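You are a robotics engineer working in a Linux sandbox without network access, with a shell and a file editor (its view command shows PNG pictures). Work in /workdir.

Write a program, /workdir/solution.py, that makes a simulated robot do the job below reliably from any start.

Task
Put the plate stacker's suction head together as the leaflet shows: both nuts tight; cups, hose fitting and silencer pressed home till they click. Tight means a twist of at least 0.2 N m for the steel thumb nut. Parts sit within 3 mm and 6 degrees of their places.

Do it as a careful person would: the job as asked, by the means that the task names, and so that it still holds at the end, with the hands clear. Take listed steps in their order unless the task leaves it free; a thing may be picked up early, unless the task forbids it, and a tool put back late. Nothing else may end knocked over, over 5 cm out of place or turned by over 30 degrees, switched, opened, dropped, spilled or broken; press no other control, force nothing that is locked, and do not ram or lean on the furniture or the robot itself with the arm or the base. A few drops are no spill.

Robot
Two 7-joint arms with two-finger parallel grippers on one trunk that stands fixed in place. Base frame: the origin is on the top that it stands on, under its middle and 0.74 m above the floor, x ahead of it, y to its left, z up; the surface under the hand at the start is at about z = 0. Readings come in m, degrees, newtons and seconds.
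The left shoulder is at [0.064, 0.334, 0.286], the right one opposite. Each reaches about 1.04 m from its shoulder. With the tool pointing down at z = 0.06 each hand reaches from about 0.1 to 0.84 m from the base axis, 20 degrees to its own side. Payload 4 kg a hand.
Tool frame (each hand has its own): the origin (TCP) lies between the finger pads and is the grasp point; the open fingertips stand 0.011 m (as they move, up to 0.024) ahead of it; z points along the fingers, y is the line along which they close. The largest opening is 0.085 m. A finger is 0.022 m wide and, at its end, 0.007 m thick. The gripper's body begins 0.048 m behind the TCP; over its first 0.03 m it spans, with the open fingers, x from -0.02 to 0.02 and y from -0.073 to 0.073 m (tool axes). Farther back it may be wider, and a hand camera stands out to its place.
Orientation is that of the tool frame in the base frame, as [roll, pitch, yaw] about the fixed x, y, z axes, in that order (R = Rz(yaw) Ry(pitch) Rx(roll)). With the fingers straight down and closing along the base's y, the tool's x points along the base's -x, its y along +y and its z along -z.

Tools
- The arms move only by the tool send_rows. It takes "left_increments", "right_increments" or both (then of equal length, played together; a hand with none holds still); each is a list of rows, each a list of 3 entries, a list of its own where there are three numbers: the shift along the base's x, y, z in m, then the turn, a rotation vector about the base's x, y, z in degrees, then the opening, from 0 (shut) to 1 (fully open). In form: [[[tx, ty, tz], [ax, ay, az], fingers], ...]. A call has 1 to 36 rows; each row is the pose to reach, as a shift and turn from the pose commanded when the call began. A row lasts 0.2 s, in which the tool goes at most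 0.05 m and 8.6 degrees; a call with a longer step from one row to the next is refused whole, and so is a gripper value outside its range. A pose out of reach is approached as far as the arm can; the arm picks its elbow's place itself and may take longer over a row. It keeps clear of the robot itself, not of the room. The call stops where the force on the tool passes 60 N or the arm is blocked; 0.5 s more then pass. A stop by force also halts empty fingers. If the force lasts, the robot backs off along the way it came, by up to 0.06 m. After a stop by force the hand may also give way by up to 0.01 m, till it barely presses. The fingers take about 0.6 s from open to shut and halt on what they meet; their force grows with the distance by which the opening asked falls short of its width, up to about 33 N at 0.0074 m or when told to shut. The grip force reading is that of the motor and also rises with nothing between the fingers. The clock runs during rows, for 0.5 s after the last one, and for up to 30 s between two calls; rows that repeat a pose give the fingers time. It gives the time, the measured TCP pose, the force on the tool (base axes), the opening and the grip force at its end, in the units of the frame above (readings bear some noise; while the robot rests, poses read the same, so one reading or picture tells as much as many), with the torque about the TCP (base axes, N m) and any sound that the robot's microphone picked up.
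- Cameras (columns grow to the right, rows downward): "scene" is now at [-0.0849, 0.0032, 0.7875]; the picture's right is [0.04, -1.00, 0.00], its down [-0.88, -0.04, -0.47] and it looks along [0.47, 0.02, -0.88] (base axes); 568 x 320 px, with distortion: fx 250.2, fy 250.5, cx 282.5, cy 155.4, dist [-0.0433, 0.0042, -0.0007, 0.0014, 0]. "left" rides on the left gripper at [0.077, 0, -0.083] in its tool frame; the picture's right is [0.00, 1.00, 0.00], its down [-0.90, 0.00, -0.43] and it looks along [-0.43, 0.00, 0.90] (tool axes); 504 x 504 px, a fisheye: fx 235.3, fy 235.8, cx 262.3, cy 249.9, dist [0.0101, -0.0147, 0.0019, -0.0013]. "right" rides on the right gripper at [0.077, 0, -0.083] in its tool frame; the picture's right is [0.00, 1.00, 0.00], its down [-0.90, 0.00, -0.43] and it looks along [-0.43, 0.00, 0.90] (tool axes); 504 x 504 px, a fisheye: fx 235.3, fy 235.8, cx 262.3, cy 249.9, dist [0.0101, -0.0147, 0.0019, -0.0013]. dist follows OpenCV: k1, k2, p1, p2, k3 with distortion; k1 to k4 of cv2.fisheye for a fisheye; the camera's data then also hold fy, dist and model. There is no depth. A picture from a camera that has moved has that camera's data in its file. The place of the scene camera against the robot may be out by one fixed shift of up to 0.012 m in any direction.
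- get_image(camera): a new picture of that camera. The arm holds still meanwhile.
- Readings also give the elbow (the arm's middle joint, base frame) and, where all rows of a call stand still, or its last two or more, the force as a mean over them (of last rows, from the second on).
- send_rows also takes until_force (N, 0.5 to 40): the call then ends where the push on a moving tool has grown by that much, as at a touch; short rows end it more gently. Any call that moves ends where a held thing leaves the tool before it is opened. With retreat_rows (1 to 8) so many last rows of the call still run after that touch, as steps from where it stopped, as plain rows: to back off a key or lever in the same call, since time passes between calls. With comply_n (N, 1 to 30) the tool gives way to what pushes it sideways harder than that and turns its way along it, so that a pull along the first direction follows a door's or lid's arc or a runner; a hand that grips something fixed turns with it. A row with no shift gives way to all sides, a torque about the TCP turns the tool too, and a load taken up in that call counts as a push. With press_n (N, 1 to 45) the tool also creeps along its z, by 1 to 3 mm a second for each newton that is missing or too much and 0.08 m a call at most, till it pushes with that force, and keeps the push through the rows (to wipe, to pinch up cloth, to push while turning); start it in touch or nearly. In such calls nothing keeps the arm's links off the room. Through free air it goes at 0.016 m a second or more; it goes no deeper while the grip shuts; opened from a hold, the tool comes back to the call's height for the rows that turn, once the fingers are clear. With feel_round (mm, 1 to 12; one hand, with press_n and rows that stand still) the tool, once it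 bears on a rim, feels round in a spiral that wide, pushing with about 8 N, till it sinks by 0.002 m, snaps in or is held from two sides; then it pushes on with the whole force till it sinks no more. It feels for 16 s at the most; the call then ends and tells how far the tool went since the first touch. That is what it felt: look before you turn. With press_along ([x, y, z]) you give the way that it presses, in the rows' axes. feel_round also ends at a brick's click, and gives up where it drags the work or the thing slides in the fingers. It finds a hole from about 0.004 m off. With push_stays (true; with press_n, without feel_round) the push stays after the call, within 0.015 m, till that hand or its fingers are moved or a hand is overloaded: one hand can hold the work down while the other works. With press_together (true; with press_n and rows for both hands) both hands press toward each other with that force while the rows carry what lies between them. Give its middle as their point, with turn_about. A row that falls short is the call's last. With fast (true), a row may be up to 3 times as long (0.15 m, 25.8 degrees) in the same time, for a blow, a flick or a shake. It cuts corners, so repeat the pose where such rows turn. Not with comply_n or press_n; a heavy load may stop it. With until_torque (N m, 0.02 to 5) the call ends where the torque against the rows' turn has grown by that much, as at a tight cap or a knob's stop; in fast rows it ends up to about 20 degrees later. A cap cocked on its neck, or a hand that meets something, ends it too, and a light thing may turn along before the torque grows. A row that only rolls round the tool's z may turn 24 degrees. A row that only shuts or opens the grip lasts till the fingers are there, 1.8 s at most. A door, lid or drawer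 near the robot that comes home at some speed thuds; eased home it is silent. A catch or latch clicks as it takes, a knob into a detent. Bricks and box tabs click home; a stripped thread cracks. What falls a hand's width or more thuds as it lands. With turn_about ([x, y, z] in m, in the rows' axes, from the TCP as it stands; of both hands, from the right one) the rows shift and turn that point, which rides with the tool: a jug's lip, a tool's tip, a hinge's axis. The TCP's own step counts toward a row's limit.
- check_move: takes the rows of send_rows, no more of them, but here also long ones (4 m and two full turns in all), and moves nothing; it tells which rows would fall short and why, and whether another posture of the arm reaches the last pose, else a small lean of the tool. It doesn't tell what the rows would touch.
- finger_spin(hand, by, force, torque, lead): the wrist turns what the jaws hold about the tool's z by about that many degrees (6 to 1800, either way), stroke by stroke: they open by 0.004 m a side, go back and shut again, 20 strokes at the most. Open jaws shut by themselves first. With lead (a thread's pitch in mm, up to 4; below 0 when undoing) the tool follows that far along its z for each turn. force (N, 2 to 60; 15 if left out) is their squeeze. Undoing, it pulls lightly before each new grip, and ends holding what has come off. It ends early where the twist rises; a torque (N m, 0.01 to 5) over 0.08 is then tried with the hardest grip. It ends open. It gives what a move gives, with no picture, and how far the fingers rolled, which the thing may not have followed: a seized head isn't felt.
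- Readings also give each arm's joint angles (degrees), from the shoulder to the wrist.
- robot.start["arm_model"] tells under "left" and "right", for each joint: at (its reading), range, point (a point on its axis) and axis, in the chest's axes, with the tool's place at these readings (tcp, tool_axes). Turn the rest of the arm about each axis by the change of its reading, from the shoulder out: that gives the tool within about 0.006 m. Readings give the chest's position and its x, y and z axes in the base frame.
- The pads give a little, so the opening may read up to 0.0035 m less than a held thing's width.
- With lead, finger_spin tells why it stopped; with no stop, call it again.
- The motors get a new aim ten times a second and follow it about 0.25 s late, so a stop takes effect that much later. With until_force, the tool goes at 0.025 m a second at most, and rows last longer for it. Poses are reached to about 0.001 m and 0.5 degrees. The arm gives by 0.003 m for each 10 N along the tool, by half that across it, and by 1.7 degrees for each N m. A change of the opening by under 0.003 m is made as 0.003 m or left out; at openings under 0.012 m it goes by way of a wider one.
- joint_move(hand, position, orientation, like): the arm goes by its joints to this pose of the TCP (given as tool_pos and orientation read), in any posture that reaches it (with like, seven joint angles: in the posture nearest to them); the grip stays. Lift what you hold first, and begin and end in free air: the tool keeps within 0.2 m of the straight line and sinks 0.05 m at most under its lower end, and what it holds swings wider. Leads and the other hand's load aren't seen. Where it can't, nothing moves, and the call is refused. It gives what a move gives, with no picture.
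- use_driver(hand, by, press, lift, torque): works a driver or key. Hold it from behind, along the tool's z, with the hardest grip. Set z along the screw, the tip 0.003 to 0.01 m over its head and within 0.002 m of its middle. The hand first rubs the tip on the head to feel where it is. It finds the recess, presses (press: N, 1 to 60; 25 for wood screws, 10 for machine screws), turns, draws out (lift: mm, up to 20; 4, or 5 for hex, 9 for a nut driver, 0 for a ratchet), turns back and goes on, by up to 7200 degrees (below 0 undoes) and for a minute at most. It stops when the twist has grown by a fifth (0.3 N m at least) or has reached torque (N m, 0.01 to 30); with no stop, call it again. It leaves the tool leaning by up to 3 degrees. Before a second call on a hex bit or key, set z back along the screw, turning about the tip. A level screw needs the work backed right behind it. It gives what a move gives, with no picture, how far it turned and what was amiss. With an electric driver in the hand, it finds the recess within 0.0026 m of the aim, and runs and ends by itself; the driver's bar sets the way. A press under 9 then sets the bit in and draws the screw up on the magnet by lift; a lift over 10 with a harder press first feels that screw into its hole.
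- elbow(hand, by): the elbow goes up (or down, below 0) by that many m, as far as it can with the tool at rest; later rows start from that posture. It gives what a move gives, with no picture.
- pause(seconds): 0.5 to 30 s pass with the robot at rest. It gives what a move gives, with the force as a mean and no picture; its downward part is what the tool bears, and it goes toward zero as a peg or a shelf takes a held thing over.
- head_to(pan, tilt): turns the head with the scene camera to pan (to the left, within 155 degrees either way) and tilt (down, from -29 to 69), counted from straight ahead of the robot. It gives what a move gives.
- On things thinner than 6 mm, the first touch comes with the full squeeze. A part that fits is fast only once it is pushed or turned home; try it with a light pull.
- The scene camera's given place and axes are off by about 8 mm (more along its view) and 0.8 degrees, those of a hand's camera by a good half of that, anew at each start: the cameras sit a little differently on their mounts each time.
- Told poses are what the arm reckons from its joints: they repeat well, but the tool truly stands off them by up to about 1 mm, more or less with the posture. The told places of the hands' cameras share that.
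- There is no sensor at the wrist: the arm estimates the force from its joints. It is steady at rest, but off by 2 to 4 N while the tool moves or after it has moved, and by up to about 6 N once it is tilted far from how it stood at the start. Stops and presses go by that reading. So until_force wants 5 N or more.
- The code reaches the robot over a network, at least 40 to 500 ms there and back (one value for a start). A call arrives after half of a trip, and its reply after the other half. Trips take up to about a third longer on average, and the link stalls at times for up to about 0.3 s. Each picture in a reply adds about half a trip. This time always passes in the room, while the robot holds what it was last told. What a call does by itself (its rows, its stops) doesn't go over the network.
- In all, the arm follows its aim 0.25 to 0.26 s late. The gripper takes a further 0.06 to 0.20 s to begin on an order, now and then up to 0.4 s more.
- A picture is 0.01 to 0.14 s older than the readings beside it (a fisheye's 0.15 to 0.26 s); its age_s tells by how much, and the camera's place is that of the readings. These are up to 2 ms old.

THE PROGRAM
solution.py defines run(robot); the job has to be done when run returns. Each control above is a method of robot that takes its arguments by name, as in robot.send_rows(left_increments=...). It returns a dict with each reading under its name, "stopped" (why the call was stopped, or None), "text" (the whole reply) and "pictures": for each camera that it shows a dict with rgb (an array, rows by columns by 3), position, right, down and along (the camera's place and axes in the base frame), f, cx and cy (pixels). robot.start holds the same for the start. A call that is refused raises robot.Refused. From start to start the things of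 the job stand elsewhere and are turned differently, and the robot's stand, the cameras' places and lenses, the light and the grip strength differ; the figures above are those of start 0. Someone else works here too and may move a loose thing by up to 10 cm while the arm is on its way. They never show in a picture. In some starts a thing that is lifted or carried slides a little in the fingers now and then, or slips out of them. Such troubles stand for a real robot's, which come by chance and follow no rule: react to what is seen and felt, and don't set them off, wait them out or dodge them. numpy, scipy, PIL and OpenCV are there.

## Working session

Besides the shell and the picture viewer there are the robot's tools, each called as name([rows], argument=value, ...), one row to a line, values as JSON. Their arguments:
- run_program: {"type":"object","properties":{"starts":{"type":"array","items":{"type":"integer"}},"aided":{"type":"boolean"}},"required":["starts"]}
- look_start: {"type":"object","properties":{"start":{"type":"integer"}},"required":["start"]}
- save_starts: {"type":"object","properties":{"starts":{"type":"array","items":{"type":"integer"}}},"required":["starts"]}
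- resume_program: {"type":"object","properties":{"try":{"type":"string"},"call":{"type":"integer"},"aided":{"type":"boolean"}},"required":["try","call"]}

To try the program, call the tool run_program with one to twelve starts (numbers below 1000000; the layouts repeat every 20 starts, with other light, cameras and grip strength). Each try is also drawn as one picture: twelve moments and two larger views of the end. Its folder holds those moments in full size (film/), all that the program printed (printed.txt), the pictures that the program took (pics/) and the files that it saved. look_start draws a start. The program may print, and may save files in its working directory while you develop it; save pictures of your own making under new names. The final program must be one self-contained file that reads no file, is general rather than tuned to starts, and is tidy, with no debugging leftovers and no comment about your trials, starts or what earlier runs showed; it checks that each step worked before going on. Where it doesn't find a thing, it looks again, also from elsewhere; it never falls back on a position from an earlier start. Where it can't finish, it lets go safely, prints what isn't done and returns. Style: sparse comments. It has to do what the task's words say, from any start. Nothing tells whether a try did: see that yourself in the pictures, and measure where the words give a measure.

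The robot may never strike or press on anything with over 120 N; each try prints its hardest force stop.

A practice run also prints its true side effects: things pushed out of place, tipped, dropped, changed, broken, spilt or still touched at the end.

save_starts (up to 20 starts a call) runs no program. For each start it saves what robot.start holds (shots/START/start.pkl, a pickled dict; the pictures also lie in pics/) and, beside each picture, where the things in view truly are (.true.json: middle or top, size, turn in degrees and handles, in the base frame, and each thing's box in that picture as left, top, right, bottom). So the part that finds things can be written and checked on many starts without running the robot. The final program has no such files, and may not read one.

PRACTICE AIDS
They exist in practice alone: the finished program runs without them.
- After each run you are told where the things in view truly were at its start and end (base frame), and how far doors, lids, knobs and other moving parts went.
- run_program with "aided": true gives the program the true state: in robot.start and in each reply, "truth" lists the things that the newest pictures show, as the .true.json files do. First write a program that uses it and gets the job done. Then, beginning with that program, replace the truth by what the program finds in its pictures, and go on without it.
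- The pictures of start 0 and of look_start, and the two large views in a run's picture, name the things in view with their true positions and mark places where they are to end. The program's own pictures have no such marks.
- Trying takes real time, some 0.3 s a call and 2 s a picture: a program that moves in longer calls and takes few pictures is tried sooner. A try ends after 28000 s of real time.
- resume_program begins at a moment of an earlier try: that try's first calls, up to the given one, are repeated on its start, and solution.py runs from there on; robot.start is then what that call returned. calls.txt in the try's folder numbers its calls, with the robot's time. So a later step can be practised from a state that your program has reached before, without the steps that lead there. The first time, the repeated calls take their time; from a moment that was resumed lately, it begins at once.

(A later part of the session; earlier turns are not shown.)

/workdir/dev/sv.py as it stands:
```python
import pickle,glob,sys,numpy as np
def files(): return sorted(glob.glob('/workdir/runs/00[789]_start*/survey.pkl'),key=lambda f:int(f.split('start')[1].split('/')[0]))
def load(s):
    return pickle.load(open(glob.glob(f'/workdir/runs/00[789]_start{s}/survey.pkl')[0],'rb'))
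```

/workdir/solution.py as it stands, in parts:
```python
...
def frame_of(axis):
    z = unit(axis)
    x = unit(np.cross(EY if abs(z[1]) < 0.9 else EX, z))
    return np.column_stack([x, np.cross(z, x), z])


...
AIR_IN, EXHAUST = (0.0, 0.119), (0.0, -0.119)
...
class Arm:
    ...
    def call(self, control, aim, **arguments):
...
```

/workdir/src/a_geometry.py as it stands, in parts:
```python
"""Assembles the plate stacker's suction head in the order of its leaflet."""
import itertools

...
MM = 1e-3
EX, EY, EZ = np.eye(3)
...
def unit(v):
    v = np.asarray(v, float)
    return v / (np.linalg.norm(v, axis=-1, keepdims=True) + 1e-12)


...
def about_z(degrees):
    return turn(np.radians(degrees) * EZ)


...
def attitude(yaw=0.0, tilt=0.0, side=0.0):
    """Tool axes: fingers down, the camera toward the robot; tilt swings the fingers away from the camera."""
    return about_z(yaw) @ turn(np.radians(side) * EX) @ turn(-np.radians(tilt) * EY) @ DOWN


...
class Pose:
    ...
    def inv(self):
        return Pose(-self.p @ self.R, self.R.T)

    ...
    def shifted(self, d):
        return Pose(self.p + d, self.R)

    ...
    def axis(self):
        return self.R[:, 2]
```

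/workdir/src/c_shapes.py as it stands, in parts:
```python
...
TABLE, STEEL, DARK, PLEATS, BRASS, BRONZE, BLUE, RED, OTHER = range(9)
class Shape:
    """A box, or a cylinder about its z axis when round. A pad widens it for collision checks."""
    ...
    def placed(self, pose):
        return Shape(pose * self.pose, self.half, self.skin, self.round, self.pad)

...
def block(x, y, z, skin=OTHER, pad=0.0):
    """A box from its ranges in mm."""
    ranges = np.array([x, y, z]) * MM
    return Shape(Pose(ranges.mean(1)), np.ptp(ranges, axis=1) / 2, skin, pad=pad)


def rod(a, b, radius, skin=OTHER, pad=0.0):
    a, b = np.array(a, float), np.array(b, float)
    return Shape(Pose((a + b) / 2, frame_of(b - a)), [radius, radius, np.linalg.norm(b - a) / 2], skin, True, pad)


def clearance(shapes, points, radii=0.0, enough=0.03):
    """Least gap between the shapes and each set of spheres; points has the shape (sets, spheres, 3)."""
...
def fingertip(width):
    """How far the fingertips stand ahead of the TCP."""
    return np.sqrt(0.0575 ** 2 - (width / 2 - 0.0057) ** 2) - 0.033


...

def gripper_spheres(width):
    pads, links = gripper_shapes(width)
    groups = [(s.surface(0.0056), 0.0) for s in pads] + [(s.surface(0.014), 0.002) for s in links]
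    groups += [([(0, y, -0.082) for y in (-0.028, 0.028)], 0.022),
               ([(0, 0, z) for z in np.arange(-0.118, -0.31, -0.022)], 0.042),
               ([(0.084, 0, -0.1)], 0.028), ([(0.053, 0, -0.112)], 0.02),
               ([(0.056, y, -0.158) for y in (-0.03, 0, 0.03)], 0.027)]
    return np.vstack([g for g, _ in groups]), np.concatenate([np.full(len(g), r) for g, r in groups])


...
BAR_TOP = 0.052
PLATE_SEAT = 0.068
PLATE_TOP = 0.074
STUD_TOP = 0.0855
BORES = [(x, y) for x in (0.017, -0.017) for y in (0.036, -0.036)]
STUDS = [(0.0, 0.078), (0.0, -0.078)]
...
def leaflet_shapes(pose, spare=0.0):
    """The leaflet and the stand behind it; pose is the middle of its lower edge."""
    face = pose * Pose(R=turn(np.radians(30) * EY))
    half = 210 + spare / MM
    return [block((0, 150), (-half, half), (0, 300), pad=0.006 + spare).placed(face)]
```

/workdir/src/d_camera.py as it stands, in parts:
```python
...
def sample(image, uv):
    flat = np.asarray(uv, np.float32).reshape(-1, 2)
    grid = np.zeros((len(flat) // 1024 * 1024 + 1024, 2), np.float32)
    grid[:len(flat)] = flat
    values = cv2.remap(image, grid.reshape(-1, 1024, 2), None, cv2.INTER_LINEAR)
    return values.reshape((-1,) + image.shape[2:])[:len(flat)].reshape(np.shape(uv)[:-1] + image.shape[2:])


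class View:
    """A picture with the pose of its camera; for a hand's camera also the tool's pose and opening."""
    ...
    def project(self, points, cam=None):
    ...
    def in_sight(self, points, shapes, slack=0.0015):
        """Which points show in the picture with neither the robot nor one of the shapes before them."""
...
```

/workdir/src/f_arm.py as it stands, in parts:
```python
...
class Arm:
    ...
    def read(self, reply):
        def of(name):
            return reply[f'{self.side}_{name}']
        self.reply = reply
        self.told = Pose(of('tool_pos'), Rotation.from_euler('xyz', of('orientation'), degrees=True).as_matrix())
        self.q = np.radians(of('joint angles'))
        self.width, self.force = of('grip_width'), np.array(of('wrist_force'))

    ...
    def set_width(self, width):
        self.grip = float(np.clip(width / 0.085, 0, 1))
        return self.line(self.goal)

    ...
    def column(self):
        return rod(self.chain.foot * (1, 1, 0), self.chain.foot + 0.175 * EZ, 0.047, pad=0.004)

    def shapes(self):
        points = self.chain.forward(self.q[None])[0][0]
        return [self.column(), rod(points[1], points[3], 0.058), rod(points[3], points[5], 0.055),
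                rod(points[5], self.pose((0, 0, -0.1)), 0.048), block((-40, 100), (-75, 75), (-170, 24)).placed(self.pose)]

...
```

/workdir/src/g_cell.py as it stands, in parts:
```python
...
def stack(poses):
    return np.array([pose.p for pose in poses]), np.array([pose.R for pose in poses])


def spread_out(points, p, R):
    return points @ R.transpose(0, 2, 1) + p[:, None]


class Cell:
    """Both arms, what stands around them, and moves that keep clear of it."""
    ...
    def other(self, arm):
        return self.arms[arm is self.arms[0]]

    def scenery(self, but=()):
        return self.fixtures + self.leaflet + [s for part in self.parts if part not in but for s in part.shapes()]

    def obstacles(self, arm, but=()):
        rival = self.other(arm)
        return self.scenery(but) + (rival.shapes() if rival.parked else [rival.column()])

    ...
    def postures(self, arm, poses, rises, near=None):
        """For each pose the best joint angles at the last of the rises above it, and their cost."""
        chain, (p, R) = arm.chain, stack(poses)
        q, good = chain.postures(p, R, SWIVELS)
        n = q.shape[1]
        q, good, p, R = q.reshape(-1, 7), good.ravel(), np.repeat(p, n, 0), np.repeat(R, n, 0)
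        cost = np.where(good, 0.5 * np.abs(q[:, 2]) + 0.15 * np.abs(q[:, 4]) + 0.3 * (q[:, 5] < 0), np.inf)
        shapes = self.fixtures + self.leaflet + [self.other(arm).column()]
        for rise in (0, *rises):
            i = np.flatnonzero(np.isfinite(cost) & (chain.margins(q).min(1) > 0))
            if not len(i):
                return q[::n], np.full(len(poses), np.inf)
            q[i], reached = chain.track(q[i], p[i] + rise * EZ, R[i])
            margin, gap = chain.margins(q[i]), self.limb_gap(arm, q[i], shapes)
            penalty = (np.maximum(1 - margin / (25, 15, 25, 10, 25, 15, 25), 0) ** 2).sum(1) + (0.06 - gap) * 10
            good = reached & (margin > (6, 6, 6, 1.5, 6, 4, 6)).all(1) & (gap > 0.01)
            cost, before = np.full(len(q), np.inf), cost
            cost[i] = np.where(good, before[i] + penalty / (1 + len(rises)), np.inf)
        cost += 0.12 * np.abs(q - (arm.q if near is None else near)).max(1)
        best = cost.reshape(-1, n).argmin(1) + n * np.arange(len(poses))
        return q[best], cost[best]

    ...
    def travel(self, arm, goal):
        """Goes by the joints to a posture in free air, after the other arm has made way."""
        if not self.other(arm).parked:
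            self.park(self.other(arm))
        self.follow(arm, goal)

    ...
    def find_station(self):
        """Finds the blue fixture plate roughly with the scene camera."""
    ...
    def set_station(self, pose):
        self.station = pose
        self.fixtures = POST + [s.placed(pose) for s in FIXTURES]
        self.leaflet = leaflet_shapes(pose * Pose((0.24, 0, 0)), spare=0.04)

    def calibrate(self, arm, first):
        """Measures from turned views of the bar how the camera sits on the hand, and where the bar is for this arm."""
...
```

```bash
cd /workdir; cat > src/e2_parts.py <<'E'


# ---------------------------------------------------------------- the parts

class Grasp:
    """The tool's pose in a part's frame, with the middle of the part's grip zone at (x, depth) on the pads."""

    def __init__(self, kind, tilt, x, depth):
        R, tip = attitude(0, tilt), fingertip(kind.width)
        self.tilt, self.tool = tilt, Pose(kind.zone.mean() * EZ - R @ (x, 0, tip - depth), R)
        line = self.tool.local(np.linspace(*kind.zone, 40)[:, None] * EZ)
        self.contact = ((np.abs(line[:, 0]) < 0.0105) & (line[:, 2] < tip - 0.0005)).mean() * np.ptp(kind.zone)
        side = kind.width / 2 + 0.007
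        self.corners = self.tool([(a, b, tip) for a in (-0.011, 0.011) for b in (-side, side)])
        self.low = self.corners[:, 2].min()
        self.short = max(0.0, kind.sunk + 0.0012 - self.low)
        self.cost = ((tilt / 40) ** 2 * (1 if tilt > 0 else 1.6) + abs(tilt) / 60 + self.short / 0.01 + abs(x) / 0.02
                     + 2 * (1 - min(1.0, self.contact / min(np.ptp(kind.zone), 0.018))) + 0.01 * (depth / 0.01))


class Kind:
    """A turned part. Its outline lists (radius, height, skin up to the next point) in mm from foot to top.

    The pads take it between the heights of zone and stay above floor; in its seat it is sunk that deep.
    """
    rolls = range(0, 360, 15)

    def __init__(self, name, outline, zone, width, sunk=0, floor=-99):
        self.name, self.zone, self.width = name, np.array(zone) * MM, width * MM
        self.sunk, self.floor = sunk * MM, floor * MM
        self.outline, self.skins = np.array(outline)[:, :2] * MM, [point[2] for point in outline]
        self.radius, self.length = self.outline.max(0)
        self.body = [rod(a[1] * EZ, b[1] * EZ, max(a[0], b[0]), skin)
                     for a, b, skin in zip(self.outline, self.outline[1:], self.skins) if b[1] > a[1]]

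    @functools.cache
    def grasps(self, tilt):
        offsets = itertools.product(np.arange(-10, 11, 2) * MM, np.arange(0, 15) * MM)
        found = [Grasp(self, tilt, *offset) for offset in offsets]
        enough = min(0.008, 0.75 * np.ptp(self.zone))
        return sorted((g for g in found if g.contact > enough and g.low > self.floor and g.short < 0.6 * self.sunk + 1e-6),
                      key=lambda g: g.cost)


FILTER = Kind('dust filter', [(0, 0, DARK), (9.5, 0, DARK), (11, 2, DARK), (11, 4, PLEATS), (11, 28, DARK), (11, 38, DARK),
                              (0, 38, DARK)], zone=(26, 38), width=22, sunk=24)
BUSH = Kind('guide bush', [(4.4, 0, BRASS), (7, 0, BRASS), (8, 1.5, BRASS), (8, 24, BRASS), (11, 24, BRASS), (11, 32, BRASS),
                           (4.4, 32, BRASS)], zone=(24, 32), width=22, sunk=24)
STEM = Kind('plunger stem', [(0, 0, STEEL), (3, 0, STEEL), (4, 1.5, STEEL), (4, 26, STEEL), (8, 26, STEEL), (8, 30, STEEL),
                             (5, 30, STEEL), (5, 55, STEEL), (3.25, 55, STEEL), (3.25, 65, STEEL), (0, 65, STEEL)],
            zone=(33, 55), width=10, sunk=26, floor=32)
NUT = Kind('thumb nut', [(4, 0, STEEL), (13, 0, STEEL), (13, 15, STEEL), (4, 15, STEEL)], zone=(2, 15), width=25)
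CUP = Kind('suction cup', [(3, 0, RED), (8, 0, RED), (8, 9, RED), (12, 13, RED), (10, 17, RED), (14, 21, RED), (14, 22, RED),
                           (0, 22, RED)], zone=(10, 22), width=26)
FITTING = Kind('hose fitting', [(0, 0, STEEL), (5, 0, STEEL), (5, 13, STEEL), (7.5, 13, STEEL), (7.5, 22, BLUE), (8.3, 22, BLUE),
                                (8.3, 38, BLUE), (0, 38, BLUE)], zone=(22, 38), width=16.6, sunk=13)
SILENCER = Kind('silencer', [(0, 0, BRASS), (5, 0, BRASS), (5, 13, BRASS), (8, 13, BRASS), (8, 25, BRONZE), (7.5, 25, BRONZE),
                             (4.5, 45, BRONZE), (0, 45, BRONZE)], zone=(13, 25), width=16, sunk=13)
PLATE = Kind('keeper plate', [(0, 0, DARK), (28, 0, DARK), (28, 6, DARK), (0, 6, DARK)], zone=(0, 6), width=56, sunk=-8)
PLATE.rolls, PLATE.body = (0, 180), [block((-94, 94), (-28, 28), (0, 6), DARK)]


class Part:
    """Its pose has the origin at the middle of the foot and z toward the top."""

    def __init__(self, kind, pose):
        self.kind, self.pose, self.fitted = kind, pose, False

    @property
    def middle(self):
        return self.pose(self.kind.length / 2 * EZ)

    def shapes(self):
        return [shape.placed(self.pose) for shape in self.kind.body]
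E
sed -i 's/^import itertools/import functools\nimport itertools/' src/a_geometry.py
sed -i 's/g.short < 0.6 \* self.sunk + 1e-6/g.short <= max(0.6 * self.sunk, 0)/' src/e2_parts.py
cat > src/h_planner.py <<'E'


# ---------------------------------------------------------------- choosing how to take a part and set it down

HOVER = 0.05


class Stance:
    """One way to have the tool at a part: the part's pose, the tool's, the opening, and the posture above it."""

    def __init__(self, part, tool, opening, cost):
        self.part, self.tool, self.opening, self.cost, self.q = part, tool, opening, cost, None


class Plan:
    def __init__(self, arm, grasp, pick, place):
        self.arm, self.grasp, self.pick, self.place = arm, grasp, pick, place
        self.cost = grasp.cost + pick.cost + place.cost + 0.4 * arm.parked


def rolled(kind, pose):
    """The poses that a part's symmetry makes equal; on a lying part some have their y axis level."""
    if kind is not PLATE:
        y = unit(np.cross(EZ, pose.axis)) if abs(pose.axis[2]) < 0.97 else unit(np.cross(pose.axis, EX))
        pose = Pose(pose.p, np.column_stack([np.cross(y, pose.axis), y, pose.axis]))
    return [pose * Pose(R=about_z(roll)) for roll in kind.rolls]


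def free_stances(kind, grasp, poses, shapes, margins):
    """Those of the part's poses at which the open hand can come down from above."""
    pairs = [(pose, pose * grasp.tool) for pose in poses]
    pairs = [(pose, tool) for pose, tool in pairs if tool.axis[2] < -0.45 and abs(tool.R[2, 1]) < 0.3]
    best = {}
    for rank, margin in enumerate(margins if pairs else ()):
        opening = min(0.085, (2 * kind.radius if kind is CUP else kind.width) + 2 * margin)
        local, radii = gripper_spheres(opening)
        p, R = stack([tool for _, tool in pairs])
        points = spread_out(local, p, R)
        raised = [s for s in shapes if s.skin != TABLE]
        gaps = np.min([clearance(raised, points + rise * EZ, radii + 0.003 * (radii > 0.01), 0.012)
                       for rise in (0, 0.012, 0.028, HOVER)], 0)
        gaps[(points[..., 2] - radii).min(1) < 0.0007] = -1
        for i in np.flatnonzero(gaps > 0.0009):
            cost = 1.5 * (1 - min(gaps[i], 0.008) / 0.008) ** 2 + 0.4 * rank + 4 * abs(R[i, 2, 1])
            if i not in best or cost < best[i].cost:
                best[i] = Stance(*pairs[i], opening, cost)
    return list(best.values())


def best_stance(cell, arm, stances, rise, near=None):
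    if not stances:
        return None
    p, R = stack([s.tool for s in stances])
    local, radii = gripper_spheres(stances[0].opening)
    points = spread_out(local[radii > 0], p, R)
    columns = [a.column() for a in cell.arms] + [cell.other(arm).upright()]
    gaps = np.minimum(*(clearance(columns, points + up * EZ, radii[radii > 0]) for up in (0, rise)))
    q, cost = cell.postures(arm, [s.tool for s in stances], (rise / 2, rise), near)
    cost = np.where(gaps > 0.008, cost + [s.cost for s in stances] + 30 * (0.03 - gaps), np.inf)
    i = cost.argmin()
    if not np.isfinite(cost[i]):
        return None
    chosen = Stance(stances[i].part, stances[i].tool, stances[i].opening, cost[i])
    chosen.q = q[i]
    return chosen


def make_plan(cell, part, goals, rise, tilts, arms):
    """The cheapest way to bring the part with one hand to one of the goal poses, coming down from rise above it."""
    kind, best = part.kind, None
    starts, shapes = rolled(kind, part.pose), cell.scenery([part])
    ends = [pose for goal in goals for pose in rolled(kind, goal)]
    for tilt in tilts:
        facing = [pose for pose in starts if (pose.R @ attitude(0, tilt))[2, 2] < -0.45]
        usable = (g for g in kind.grasps(tilt) if any(pose(g.corners)[:, 2].min() > 0.0009 for pose in facing))
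        for grasp in itertools.islice(usable, 2):
            if best and grasp.cost + 1 > best.cost:
                break
            picks = free_stances(kind, grasp, facing, shapes, (0.007, 0.004))
            raised = [pose.shifted(grasp.short * EZ) for pose in ends]
            places = free_stances(kind, grasp, raised, shapes, (0.003,)) if picks else []
            for arm in arms if places else ():
                pick = best_stance(cell, arm, picks, HOVER)
                place = pick and best_stance(cell, arm, places, rise, pick.q)
                if place and (not best or Plan(arm, grasp, pick, place).cost < best.cost):
                    best = Plan(arm, grasp, pick, place)
            if places:
                break
    return best
E
python - <<'E'
import re
s=open('/workdir/src/f_arm.py').read()
s=s.replace('''    def shapes(self):
        points = self.chain''','''    def upright(self):
        """The room that the upper arm takes when it is parked."""
        return rod(self.chain.foot + 0.1 * EZ, self.chain.foot + 0.56 * EZ, 0.062)

    def shapes(self):
        points = self.chain''')
open('/workdir/src/f_arm.py','w').write(s)
s=open('/workdir/src/g_cell.py').read()
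s=s.replace("shapes = self.fixtures + self.leaflet + [self.other(arm).column()]","shapes = self.fixtures + self.leaflet + [self.other(arm).column(), self.other(arm).upright()]")
s=s.replace("return self.scenery(but) + (rival.shapes() if rival.parked else [rival.column()])","return self.scenery(but) + [rival.column(), rival.upright()]")
open('/workdir/src/g_cell.py','w').write(s)
s=open('/workdir/src/c_shapes.py').read()
s=s.replace("def gripper_spheres(width):","@functools.lru_cache(64)\ndef gripper_spheres(width):")
open('/workdir/src/c_shapes.py','w').write(s)
E
cat > dev/phys_main.py <<'E'


def brief(r, side):
    keys = [k for k in r if not k.startswith(('left_', 'right_', 'chest', 'head')) and k not in ('pictures', 'truth', 'text', 't')]
    return f"t{r['t']:.0f} z {r[side + '_tool_pos']} F {r[side + '_wrist_force']} w {r[side + '_grip_width']} " + str({k: r[k] for k in keys})

NAMES = {'dust filter': FILTER, 'guide bush': BUSH, 'plunger stem': STEM, 'steel thumb nut': NUT, 'suction cup': CUP, 'keeper plate': PLATE}

def from_truth(truth):
    parts = []
    for t in truth:
        k = NAMES.get(t['name'])
        if k: parts.append(Part(k, Pose(np.array(t['centre']) - k.length / 2 * EZ, about_z(t['yaw']) if k is PLATE else np.eye(3))))
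    return parts

def show(robot, arm, kind):
    r = robot.get_image(camera=arm.side)
    print('   truth', [(t['centre'], t['tilt']) for t in r.get('truth', []) if NAMES.get(t['name']) is kind])
    return r

def do(c, kind, xy, seat, rim, force=8, tilts=(0, 15, -15, 30, -30, 45, -45)):
    import time
    part = next(p for p in c.parts if p.kind is kind and not p.fitted)
    goal = c.station * Pose((*xy, seat), about_z(90))
    rise = rim - seat + 0.03
    t0 = time.process_time()
    plan = make_plan(c, part, [goal], rise, tilts, c.arms)
    arm, g = plan.arm, plan.grasp
    print('==', kind.name, arm.side, 'tilt', g.tilt, 'low', round(g.low, 4), 'cost', round(plan.cost, 2), 'cpu', round(time.process_time() - t0, 1))
    c.travel(arm, plan.pick.q); arm.set_width(plan.pick.opening)
    arm.line(plan.pick.tool.shifted(0.01 * EZ), 0.015); arm.line(plan.pick.tool, 0.005, hold=1)
    print('  grip', brief(arm.set_width(0), arm.side))
    c.parts.remove(part); arm.load = [s.placed(g.tool.inv()) for s in kind.body]
    arm.line(plan.pick.tool.shifted(HOVER * EZ), 0.012)
    c.travel(arm, plan.place.q)
    arm.line(plan.place.tool.shifted((rim - seat + 0.006) * EZ), 0.01, hold=1)
    show(c.robot, arm, kind)
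    r = arm.line(plan.place.tool.shifted(-0.002 * EZ), 0.003, until_force=force)
    left = arm.pose.p[2] - plan.place.tool.p[2]
    print('  down', round(left * 1e3, 1), brief(r, arm.side))
    if left > rim - seat - 0.003 and kind is not NUT:
        r = arm.line(arm.goal, hold=1, press_n=10, feel_round=4, press_along=[0, 0, -1])
        print('  feel', round((arm.pose.p[2] - plan.place.tool.p[2]) * 1e3, 1), r['text'][:600])
    if kind is NUT:
        return arm, part, plan, goal
    arm.set_width(plan.place.opening); arm.load = []
    arm.line(arm.goal.shifted(0.05 * EZ), 0.012)
    show(c.robot, arm, kind)
    part.pose, part.fitted = goal, True; c.parts.append(part)

def run(robot):
    c = Cell(robot); c.find_station()
    for i, arm in enumerate(c.arms): c.calibrate(arm, i == 0)
    c.leaflet = leaflet_shapes(c.station * Pose((0.26, 0, 0)))
    c.parts = from_truth(robot.get_image(camera='right')['truth'])
    print(len(c.parts))
    do(c, FILTER, (0, 0), 0.028, BAR_TOP)
    for xy in BORES: do(c, BUSH, xy, 0.028, BAR_TOP)
    for xy in BORES: do(c, STEM, xy, 0.034, 0.060)
    do(c, PLATE, (0, 0), PLATE_SEAT, 0.1)
    arm, part, plan, goal = do(c, NUT, STUDS[0], PLATE_TOP, STUD_TOP, tilts=(0,))
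    r = robot.finger_spin(hand=arm.side, by=720, lead=1.25, torque=0.4); print(r['text'])
    show(robot, arm, NUT)
E
cat src/*.py dev/phys_main.py > solution.py
cat > dev/fake.py <<'E'
import sys,pickle,numpy as np,time
sys.path.insert(0,'/workdir'); sys.path.insert(0,'/workdir/dev')
from solution import *
class Fake:
    Refused=RuntimeError
    def __init__(s,n): s.start=pickle.load(open(f'/workdir/shots/{n}/start.pkl','rb'))
def cell(n,xy):
    c=Cell(Fake(n)); c.set_station(Pose((*xy,0))); return c
E
python - <<'E'
import sys; sys.path.insert(0,'/workdir/dev')
from fake import *
import sv
d=sv.load(15); c=cell(15,d['station'][0][:2]); c.leaflet = leaflet_shapes(c.station * Pose((0.26, 0, 0)))
c.parts=from_truth(d['views'][0]['truth']); print(len(c.parts))
seq=[(FILTER,(0,0),.028,.052)]+[(BUSH,xy,.028,.052) for xy in BORES]+[(STEM,xy,.034,.06) for xy in BORES]+[(PLATE,(0,0),.068,.1)]+[(NUT,xy,.074,.0855) for xy in STUDS]+[(CUP,xy,.09,.1) for xy in BORES]
for kind,xy,seat,rim in seq:
    part=next(p for p in c.parts if p.kind is kind and not p.fitted); goal=c.station*Pose((*xy,seat),about_z(90)); t=time.time()
    plan=make_plan(c,part,[goal],rim-seat+.03,(0,15,-15,30,-30,45,-45),c.arms)
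    if plan: print(kind.name,part.pose.p.round(3),plan.arm.side,plan.grasp.tilt,round(plan.grasp.low*1e3,1),round(plan.grasp.short*1e3,1),round(plan.grasp.cost,2),round(plan.pick.cost,2),round(plan.place.cost,2),np.degrees(plan.pick.q).round(),np.degrees(plan.place.q).round(),round(time.time()-t,1))
    else: print(kind.name,'none')
    part.pose,part.fitted=goal,True
E
```

```text
16
dust filter [ 0.377 -0.236  0.   ] left 0 25.0 0.2 0.03 0.07 1.07 [ 61.  57.  -0.  53.   0.  70. 149.] [ 67.  31.  -0.  99.   0.  49. 113.] 0.4
guide bush [0.296 0.362 0.   ] right 15 20.3 4.9 0.88 0.19 1.21 [  67.   60.    0.   49.  -11.   60. -137.] [ 42.  22.   2. 119. -21.  46. -55.] 0.6
guide bush [0.436 0.161 0.   ] left 0 23.0 2.2 0.23 0.12 1.06 [ 24.  30.  -0. 110.   0.  40.  96.] [66. 35. -0. 91.  0. 53. 53.] 0.2
guide bush [ 0.319 -0.019  0.   ] left 0 23.0 2.2 0.23 0.11 1.0 [ 53.  32.  -0. 106.   0.  42.  97.] [ 67.  27.  -0. 107.   0.  46.  83.] 0.2
guide bush [ 0.357 -0.147  0.   ] left 0 23.0 2.2 0.23 0.08 1.01 [ 58.  45.  -0.  78.   0.  56. 107.] [70. 34. -0. 94.  0. 52. 95.] 0.3
plunger stem [0.244 0.253 0.006] right 0 36.0 0.0 0.01 0.16 0.12 [  72.   50.   -0.   64.    0.   66. -147.] [  54.   17.   -0.  120.    0.   43. -144.] 0.3
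plunger stem [0.244 0.211 0.006] right 0 36.0 0.0 0.01 0.16 0.11 [  71.   45.   -0.   75.    0.   60. -146.] [  46.   11.   -0.  129.    0.   40. -136.] 0.2
plunger stem [0.244 0.169 0.006] right 0 36.0 0.0 0.01 0.16 0.08 [  70.   41.   -0.   84.    0.   55. -145.] [  59.   15.   -0.  123.    0.   42. -149.] 0.2
plunger stem [0.244 0.127 0.006] left 0 36.0 0.0 0.01 0.16 0.09 [ 47.  15.  -0. 133.   0.  32.  72.] [ 70.  33.  -0.  92.   0.  55. 110.] 0.2
keeper plate [0.34  0.17  0.012] left 0 -1.0 0.0 0.0 0.17 0.08 [ 29.  25.  -0. 127.   0.  28.  60.] [67. 30. -0. 98.  0. 52. 23.] 0.2
thumb nut [ 0.078 -0.249  0.001] left 15 1.3 0.0 0.8 0.93 1.03 [ 70.  45. -29.  94.  37.  35. 152.] [ 62.  16.  -5. 126.  17.  25. 143.] 0.8
thumb nut [ 0.388 -0.393  0.001] right 0 1.5 0.0 0.06 0.16 1.08 [ -11.   26.   -0.  126.    0.   28. -109.] [  42.    8.   -0.  136.    0.   37. -147.] 0.1
suction cup [ 0.198 -0.307  0.02 ] left 0 9.0 0.0 0.01 0.96 0.11 [  78.   57.   -0.   51.    0.   71. -138.] [ 63.  26.  -0. 102.   0.  52. -93.] 0.3
suction cup [ 0.198 -0.349  0.02 ] left 0 9.0 0.0 0.01 0.86 0.12 [ 78.  65.   0.  34.  -0.  81. -18.] [ 66.  33.  -0.  89.   0.  58. -21.] 0.1
suction cup [ 0.198 -0.391  0.02 ] left 15 6.4 0.0 0.4 0.6 0.2 [  74.   61.    0.   44.  -12.   64. -130.] [ 56.  27.   1. 102. -17.  57. -60.] 0.2
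suction cup [ 0.198 -0.433  0.02 ] right 15 6.4 0.0 0.4 0.56 0.2 [-39.  17.   1. 138.  -2.  39.  -3.] [ 40.  15.   1. 123. -12.  55. -31.] 0.3
```

```bash
cd /workdir; sed -i 's|self.contact / min(np.ptp(kind.zone), 0.018))|self.contact / min(np.ptp(kind.zone) - 0.002, 0.018))|' src/e2_parts.py
sed -i "s|    print(len(c.parts))|    next(p for p in c.parts if p.kind is NUT).fitted = True|" dev/phys_main.py; cat src/*.py dev/phys_main.py > solution.py; python -c "import solution"
```

```text
(no output)
```

run_program(starts=[15], aided=true)

```text
start 15: the program ran to its end; ended at 453 s after 197 calls; force stops 0; side effects: none; picture: runs/009_start15/film.png
truly, at the start (base frame, m): guide bush middle [0.296, 0.362, 0.016], turned -100.0 degrees; plunger stem middle [0.244, 0.253, 0.039], turned -90.0 degrees; guide bush middle [0.436, 0.161, 0.016], turned 174.0 degrees; plunger stem middle [0.244, 0.211, 0.039], turned -90.0 degrees; guide bush middle [0.319, -0.019, 0.016], turned -127.0 degrees; plunger stem middle [0.244, 0.169, 0.039], turned -90.0 degrees; guide bush middle [0.357, -0.147, 0.016], turned -21.0 degrees; plunger stem middle [0.244, 0.127, 0.039], turned -90.0 degrees; dust filter middle [0.377, -0.236, 0.019], turned -179.0 degrees; keeper plate middle [0.34, 0.17, 0.015], turned -90.0 degrees; suction cup middle [0.198, -0.307, 0.031], turned -90.0 degrees; suction cup middle [0.198, -0.349, 0.031], turned -90.0 degrees; suction cup middle [0.198, -0.391, 0.031], turned -90.0 degrees; suction cup middle [0.198, -0.433, 0.031], turned -90.0 degrees; steel thumb nut middle [0.078, -0.249, 0.008], turned 123.0 degrees; steel thumb nut middle [0.388, -0.393, 0.008], turned 174.0 degrees
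truly, at the end (base frame, m): guide bush middle [0.257, -0.054, 0.045], turned -52.0 degrees; plunger stem middle [0.257, -0.054, 0.068], turned -150.0 degrees; guide bush middle [0.258, -0.126, 0.045], turned 115.0 degrees; plunger stem middle [0.258, -0.126, 0.068], turned -165.0 degrees; guide bush middle [0.223, -0.054, 0.045], turned -128.0 degrees; guide bush middle [0.223, -0.126, 0.045], turned 8.0 degrees; plunger stem middle [0.223, -0.126, 0.068], turned -135.0 degrees; dust filter middle [0.24, -0.09, 0.047], turned -179.0 degrees; keeper plate middle [0.24, -0.089, 0.07], turned -90.0 degrees; suction cup middle [0.198, -0.307, 0.031], turned -90.0 degrees; suction cup middle [0.198, -0.349, 0.031], turned -90.0 degrees; suction cup middle [0.198, -0.391, 0.031], turned -90.0 degrees; suction cup middle [0.198, -0.433, 0.031], turned -90.0 degrees; steel thumb nut middle [0.078, -0.249, 0.008], turned 123.0 degrees; steel thumb nut middle [0.24, -0.012, 0.085], turned -52.0 degrees; hose fitting middle [0.473, -0.406, 0.008], turned 5.0 degrees
, as far along as the tool got", "right joints allow a turn about the tool's z of": [160.0, -350.0], 'stopped in row 12 (right hand)': "the force on the tool changed by as much as was asked; the commanded pose now lies on the row's line, as far along as the tool got"}
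   truth [([0.257, -0.054, 0.068], 0), ([0.258, -0.126, 0.068], 0), ([0.223, -0.054, 0.068], 0), ([0.223, -0.126, 0.068], 0)]
== keeper plate right tilt 0 low 0.0 cost 0.25 cpu 0.2
  grip t350 z [0.3399, 0.1698, 0.0322] F [0.5, -0.5, 1.6] w 0.056 {'stopped': None, "right joints allow a turn about the tool's z of": [60.0, -360.0]}
   truth [([0.24, -0.089, 0.11], 0)]
  down -1.9 t363 z [0.2397, -0.0898, 0.0859] F [0.2, 0.0, 1.4] w 0.056 {'stopped': None, "right joints allow a turn about the tool's z of": [100.0, -360.0]}
   truth [([0.24, -0.089, 0.07], 0)]
== thumb nut right tilt 0 low 0.0025 cost 0.9 cpu 0.2
  grip t380 z [0.388, -0.3925, 0.0266] F [0.9, -0.3, 1.4] w 0.024 {'stopped': None, "right joints allow a turn about the tool's z of": [140.0, -360.0]}
   truth [([0.078, -0.249, 0.008], 0), ([0.239, -0.012, 0.1], 1)]
  down 5.8 t393 z [0.2401, -0.0117, 0.1062] F [0.7, 0.1, 2.0] w 0.024 {'stopped': "stopped in row 7 (right hand): the force on the tool changed by as much as was asked; the commanded pose now lies on the row's line, as far along as the tool got", "right joints allow a turn about the tool's z of": [180.0, -290.0], 'stopped in row 7 (right hand)': "the force on the tool changed by as much as was asked; the commanded pose now lies on the row's line, as far along as the tool got"}
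t: 452.0
left_tool_pos: [0.0888, 0.638, 0.3424]
left_orientation: [179.9, 0.0, 137.9]
left_wrist_force: [-0.2, -0.4, -0.1]
left_mean force: [-0.21, -0.38, -0.09]
left_ft_torque: [0.26, 0.04, -0.05]
left_grip_width: 0.0851
left_finger_force: 0.0
left_joint angles: [-70.8, -0.5, 14.1, 100.5, 0.1, 79.9, -53.0]
left_elbow: [0.054, 0.33, 0.707]
right_tool_pos: [0.2397, -0.0119, 0.102]
right_orientation: [179.2, 0.1, 14.5]
right_wrist_force: [0.6, -0.6, -0.5]
right_mean force: [0.4, -0.51, -0.25]
right_ft_torque: [0.0, 0.0, -0.07]
right_grip_width: 0.036
right_finger_force: 0.0
right_joint angles: [58.7, 25.9, -2.6, 117.9, 2.6, 37.0, -48.7]
right_elbow: [0.16, -0.176, 0.6651]
chest position: [0.0001, -0.0001, 0.2859]
chest axes: [[1.0, 0.0, 0.0], [0.0, 1.0, 0.0], [0.0, 0.0, 1.0]]
head pan, tilt: [-8.5, 63.6]
fingers rolled: 720.0
strokes: 6
   truth [([0.078, -0.249, 0.008], 0), ([0.24, -0.012, 0.085], 0)]
```

```bash
cd /workdir; sed -e 's/"right joints allow[^]]*]//; s/"left joints allow[^]]*]//; s/the force on the tool changed by as much as was asked; the commanded pose now lies on the row.s line, as far along as the tool got/FORCE/g' runs/009_start15/printed.txt | grep -v "^left_\|^right_\|^chest\|^head" | cut -c1-260; tail -12 runs/009_start15/calls.txt
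```

```text
== dust filter right tilt 0 low 0.027 cost 0.7 cpu 0.4
  grip t112 z [0.3769, -0.2357, 0.0512] F [0.4, 0.3, 2.7] w 0.0216 {'stopped': None, }
   truth [([0.24, -0.09, 0.077], 1)]
  down 0.0 t122 z [0.2401, -0.0898, 0.0791] F [-0.1, -0.4, 2.7] w 0.0216 {'stopped': "stopped in row 11 (right hand): FORCE", , 'stopped in row 11 (right hand)': "FORCE"}
   truth [([0.24, -0.09, 0.047], 0)]
== guide bush right tilt 15 low 0.0223 cost 2.1 cpu 0.7
  grip t139 z [0.2974, 0.3568, 0.0481] F [0.0, -0.4, 2.5] w 0.0203 {'stopped': None, }
   truth [([0.257, -0.054, 0.079], 0), ([0.436, 0.161, 0.016], 0), ([0.319, -0.019, 0.016], 0), ([0.357, -0.147, 0.016], 0)]
  down 0.1 t153 z [0.2614, -0.0562, 0.0794] F [0.6, -1.4, 6.7] w 0.0203 {'stopped': None, }
   truth [([0.257, -0.054, 0.045], 0), ([0.436, 0.161, 0.016], 0), ([0.319, -0.019, 0.016], 0), ([0.357, -0.147, 0.016], 0)]
== guide bush right tilt 0 low 0.025 cost 1.26 cpu 0.2
  grip t167 z [0.436, 0.161, 0.049] F [1.0, -0.2, 2.1] w 0.0216 {'stopped': None, }
   truth [([0.257, -0.054, 0.045], 0), ([0.257, -0.126, 0.075], 0), ([0.319, -0.019, 0.016], 0), ([0.357, -0.147, 0.016], 0)]
  down 0.0 t179 z [0.2568, -0.1261, 0.0773] F [-0.5, -0.7, 5.1] w 0.0216 {'stopped': None, }
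   truth [([0.257, -0.054, 0.045], 0), ([0.257, -0.126, 0.045], 0), ([0.319, -0.019, 0.016], 0), ([0.357, -0.147, 0.016], 0)]
== guide bush right tilt 0 low 0.025 cost 1.06 cpu 0.2
  grip t192 z [0.3189, -0.0186, 0.0492] F [-0.1, -0.9, 2.6] w 0.0203 {'stopped': None, }
   truth [([0.257, -0.054, 0.045], 0), ([0.257, -0.126, 0.045], 0), ([0.223, -0.054, 0.074], 1), ([0.357, -0.147, 0.016], 0)]
  down 0.7 t203 z [0.223, -0.0538, 0.078] F [0.2, -1.0, 3.3] w 0.0203 {'stopped': "stopped in row 11 (right hand): FORCE", , 'stopped in row 11 (right hand)': "FORCE"}
   truth [([0.257, -0.054, 0.045], 0), ([0.257, -0.126, 0.045], 0), ([0.223, -0.054, 0.045], 0), ([0.357, -0.147, 0.016], 0)]
== guide bush right tilt 0 low 0.025 cost 1.14 cpu 0.3
  grip t216 z [0.3573, -0.1467, 0.0493] F [-0.8, -0.4, 2.5] w 0.0216 {'stopped': None, }
   truth [([0.257, -0.054, 0.045], 0), ([0.257, -0.126, 0.045], 0), ([0.223, -0.054, 0.045], 0), ([0.222, -0.126, 0.074], 0)]
  down 0.8 t227 z [0.2232, -0.1258, 0.0781] F [-0.2, 0.0, 0.8] w 0.0216 {'stopped': "stopped in row 11 (right hand): FORCE", , 'stopped in row 11 (right hand)': "FORCE"}
   truth [([0.257, -0.054, 0.045], 0), ([0.257, -0.126, 0.045], 0), ([0.223, -0.054, 0.045], 0), ([0.223, -0.126, 0.045], 0)]
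== plunger stem right tilt 0 low 0.036 cost 0.27 cpu 0.3
  grip t241 z [0.244, 0.2531, 0.0663] F [0.8, -0.4, 1.4] w 0.0096 {'stopped': None, }
   truth [([0.257, -0.054, 0.099], 0), ([0.244, 0.211, 0.039], 0), ([0.244, 0.169, 0.039], 0), ([0.244, 0.127, 0.039], 0)]
  down 0.5 t254 z [0.2568, -0.0538, 0.0948] F [-0.2, -1.2, 7.3] w 0.0096 {'stopped': None, }
   truth [([0.257, -0.054, 0.068], 0), ([0.244, 0.211, 0.039], 0), ([0.244, 0.169, 0.039], 0), ([0.244, 0.127, 0.039], 0)]
== plunger stem right tilt 0 low 0.036 cost 0.22 cpu 0.2
  grip t267 z [0.2439, 0.2111, 0.0668] F [0.8, -0.2, 1.3] w 0.0096 {'stopped': None, }
   truth [([0.257, -0.054, 0.068], 0), ([0.257, -0.126, 0.099], 0), ([0.244, 0.169, 0.039], 0), ([0.244, 0.127, 0.039], 0)]
  down 0.4 t281 z [0.2572, -0.126, 0.0947] F [0.1, 0.4, 7.9] w 0.0096 {'stopped': None, }
   truth [([0.257, -0.054, 0.068], 0), ([0.258, -0.126, 0.068], 0), ([0.244, 0.169, 0.039], 0), ([0.244, 0.127, 0.039], 0)]
== plunger stem right tilt 0 low 0.036 cost 0.18 cpu 0.2
  grip t295 z [0.2441, 0.1689, 0.0665] F [-0.4, 0.0, 1.8] w 0.0099 {'stopped': None, }
   truth [([0.257, -0.054, 0.068], 0), ([0.258, -0.126, 0.068], 0), ([0.223, -0.054, 0.099], 0), ([0.244, 0.127, 0.039], 0)]
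  down 0.3 t308 z [0.2231, -0.0539, 0.0946] F [-0.8, 1.1, 2.0] w 0.0099 {'stopped': "stopped in row 12 (right hand): FORCE", , 'stopped in row 12 (right hand)': "FORCE"}
   truth [([0.257, -0.054, 0.068], 0), ([0.258, -0.126, 0.068], 0), ([0.223, -0.054, 0.068], 0), ([0.244, 0.127, 0.039], 0)]
== plunger stem right tilt 0 low 0.036 cost 0.17 cpu 0.2
  grip t321 z [0.2439, 0.1267, 0.0668] F [0.5, 0.5, 1.9] w 0.0096 {'stopped': None, }
   truth [([0.257, -0.054, 0.068], 0), ([0.258, -0.126, 0.068], 0), ([0.223, -0.054, 0.068], 0), ([0.223, -0.126, 0.099], 0)]
  down 0.7 t333 z [0.2231, -0.1256, 0.095] F [0.6, 0.2, 2.1] w 0.0096 {'stopped': "stopped in row 12 (right hand): FORCE", , 'stopped in row 12 (right hand)': "FORCE"}
   truth [([0.257, -0.054, 0.068], 0), ([0.258, -0.126, 0.068], 0), ([0.223, -0.054, 0.068], 0), ([0.223, -0.126, 0.068], 0)]
== keeper plate right tilt 0 low 0.0 cost 0.25 cpu 0.2
  grip t350 z [0.3399, 0.1698, 0.0322] F [0.5, -0.5, 1.6] w 0.056 {'stopped': None, }
   truth [([0.24, -0.089, 0.11], 0)]
  down -1.9 t363 z [0.2397, -0.0898, 0.0859] F [0.2, 0.0, 1.4] w 0.056 {'stopped': None, }
   truth [([0.24, -0.089, 0.07], 0)]
== thumb nut right tilt 0 low 0.0025 cost 0.9 cpu 0.2
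  grip t380 z [0.388, -0.3925, 0.0266] F [0.9, -0.3, 1.4] w 0.024 {'stopped': None, }
   truth [([0.078, -0.249, 0.008], 0), ([0.239, -0.012, 0.1], 1)]
  down 5.8 t393 z [0.2401, -0.0117, 0.1062] F [0.7, 0.1, 2.0] w 0.024 {'stopped': "stopped in row 7 (right hand): FORCE", , 'stopped in row 7 (right hand)': "FORCE"}
t: 452.0
fingers rolled: 720.0
strokes: 6
   truth [([0.078, -0.249, 0.008], 0), ([0.24, -0.012, 0.085], 0)]
186 376.6 s send_rows
187 378.4 s send_rows
188 379.8 s send_rows
189 381.7 s send_rows
190 384.5 s joint_move
191 387.1 s joint_move
192 388.6 s joint_move
193 390.3 s send_rows
194 390.7 s get_image
195 393.0 s send_rows
196 452.0 s finger_spin
197 452.4 s get_image
```

View /workdir/runs/009_start15/film.png

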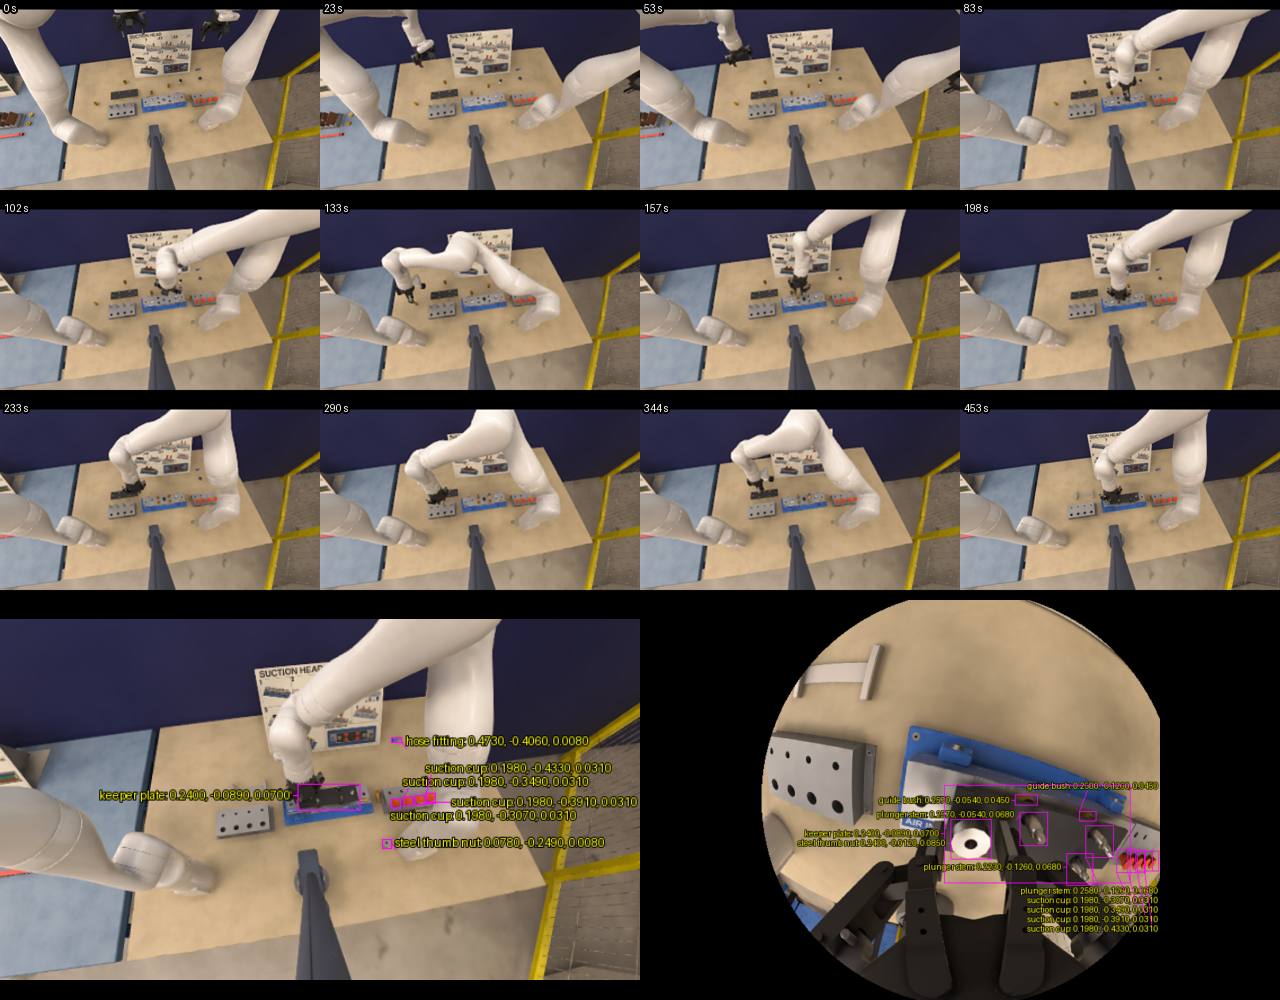

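```bash
cd /workdir; cat >> dev/sv.py <<'E'
def views(d):
    import solution as S
    out=[]
    for v in d['views']:
        rob=[S.Shape(S.Pose(p,R),h,round=r) for p,R,h,r in v['robot']]
        w=S.View(v['picture'],S.Pose(*v['cam']),S.Pose(*v['tool']),v['width'],rob); w.truth=v['truth']; w.raw=v['picture']['rgb']; out.append(w)
    return out
def ortho(w,c,half,res=0.0002):
    import solution as S
    a=np.arange(half,-half,-res); X,Y=np.meshgrid(c[0]+a,c[1]+a,indexing='ij')
    return S.sample(w.raw.astype(np.float32),w.project(np.stack([X,Y,0*X+c[2]],-1))).clip(0,255).astype(np.uint8)
def nearest(ws,c,n=1):
    import solution as S
    c=np.array(c); ok=[w for w in ws if w.in_sight(c[None],[])[0]]
    return sorted(ok,key=lambda w:np.linalg.norm(w.cam.p-c)/max(.05,-S.unit(c-w.cam.p)[2]))[:n]
E
sed -i 's/00\[789\]/00[78]/g' dev/sv.py
python - <<'E'
import sys; sys.path.insert(0,'/workdir/dev'); sys.path.insert(0,'/workdir')
from sv import *
from PIL import Image
ws=views(load(15))
ims=[ortho(w,c,0.04) for c in [(0.473,-0.406,0.008),(0.21,-0.26,0.008)] for w in nearest(ws,c,2)]
Image.fromarray(np.hstack(ims)).save('/tmp/m.png')
E
```

```text
(no output)
```

View /tmp/m.png

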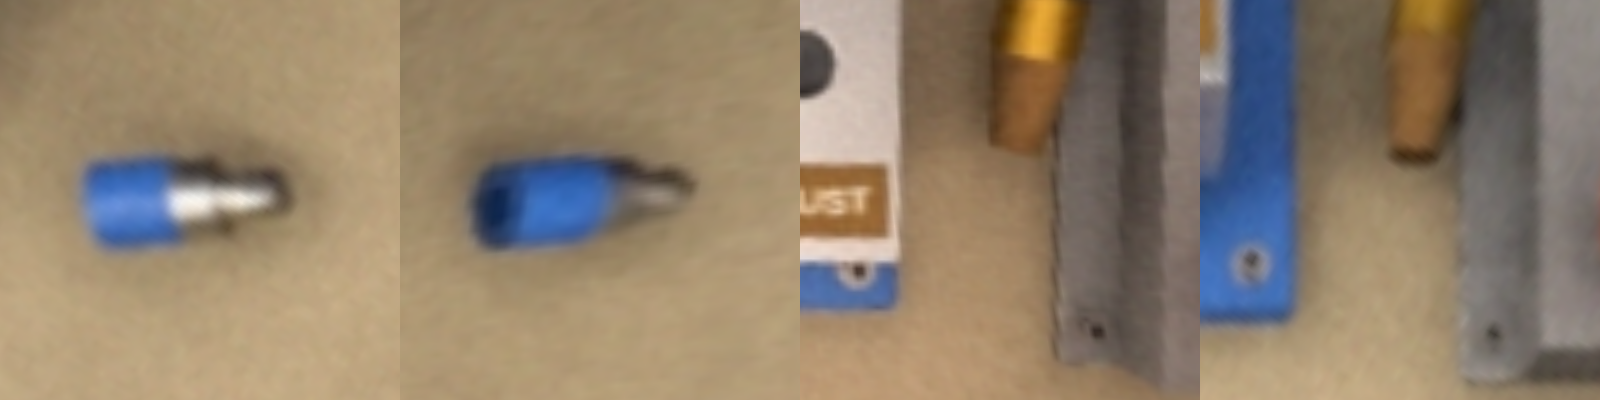

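```bash
cd /workdir; python - <<'E'
s=open('dev/phys_main.py').read()
s=s[:s.index('def run(robot)')]
s=s.replace('''k not in ('pictures', 'truth', 'text', 't')]''','''k not in ('pictures', 'truth', 'text', 't', 'stopped') and 'joints allow' not in k]''').replace("str({k: r[k] for k in keys})","str({k: str(r[k])[:110] for k in keys})")
s=s.replace("    if kind is NUT:\n","""    if kind in (CUP, FITTING):
        for f in (12, 20, 30):
            r = arm.line(arm.goal, hold=5, press_n=f, press_along=[0, 0, -1])
            print('  press', f, round((arm.pose.p[2] - plan.place.tool.p[2]) * 1e3, 1), brief(r, arm.side))
            show(c.robot, arm, kind)
    if kind is NUT:
""")
s=s.replace("if left > rim - seat - 0.003 and kind is not NUT:","if left > rim - seat - 0.002 and kind is not NUT:")
s+='''
def run(robot):
    c = Cell(robot); c.set_station(Pose((0.2399, -0.0898, 0), about_z(-0.1)))
    c.leaflet = leaflet_shapes(c.station * Pose((0.26, 0, 0)))
    arm = c.arms[1]; c.arms[0].parked = True; arm.grip = arm.width / 0.085
    r = arm.call('finger_spin', None, hand=arm.side, by=1800, lead=1.25, torque=0.4); print(brief(r, arm.side), r['right_ft_torque'])
    show(robot, arm, NUT)
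    r = arm.call('finger_spin', None, hand=arm.side, by=120, lead=1.25, torque=0.4); print(brief(r, arm.side), r['right_ft_torque'])
    show(robot, arm, NUT)
    arm.line(arm.goal.shifted(0.06 * EZ))
    c.parts = [Part(CUP, c.station * Pose((-0.042, -0.217 - 0.042 * k, 0.02))) for k in range(4)]
    c.parts += [Part(STEM, c.station * Pose((*xy, 0.035))) for xy in BORES] + [Part(PLATE, c.station * Pose((0, 0, 0.067), about_z(90))), Part(NUT, c.station * Pose((0, 0.078, 0.073)))]
    a = unit((-0.087, 0.996, 0))
    c.parts += [Part(FITTING, Pose(np.array((0.4728, -0.4035, 0.008)) - 0.02 * a, frame_of(a)))]
    do(c, CUP, BORES[0], 0.091, 0.1005)
    do(c, CUP, BORES[1], 0.091, 0.1005)
    do(c, FITTING, AIR_IN, 0.039, BAR_TOP, tilts=(30, 40, 50, 60))
'''
s=s.replace("NAMES = {","NAMES = {'hose fitting': FITTING, ")
open('dev/phys2_main.py','w').write(s)
E
cat src/*.py dev/phys2_main.py > solution.py; python -c "import solution"
```

```text
(no output)
```

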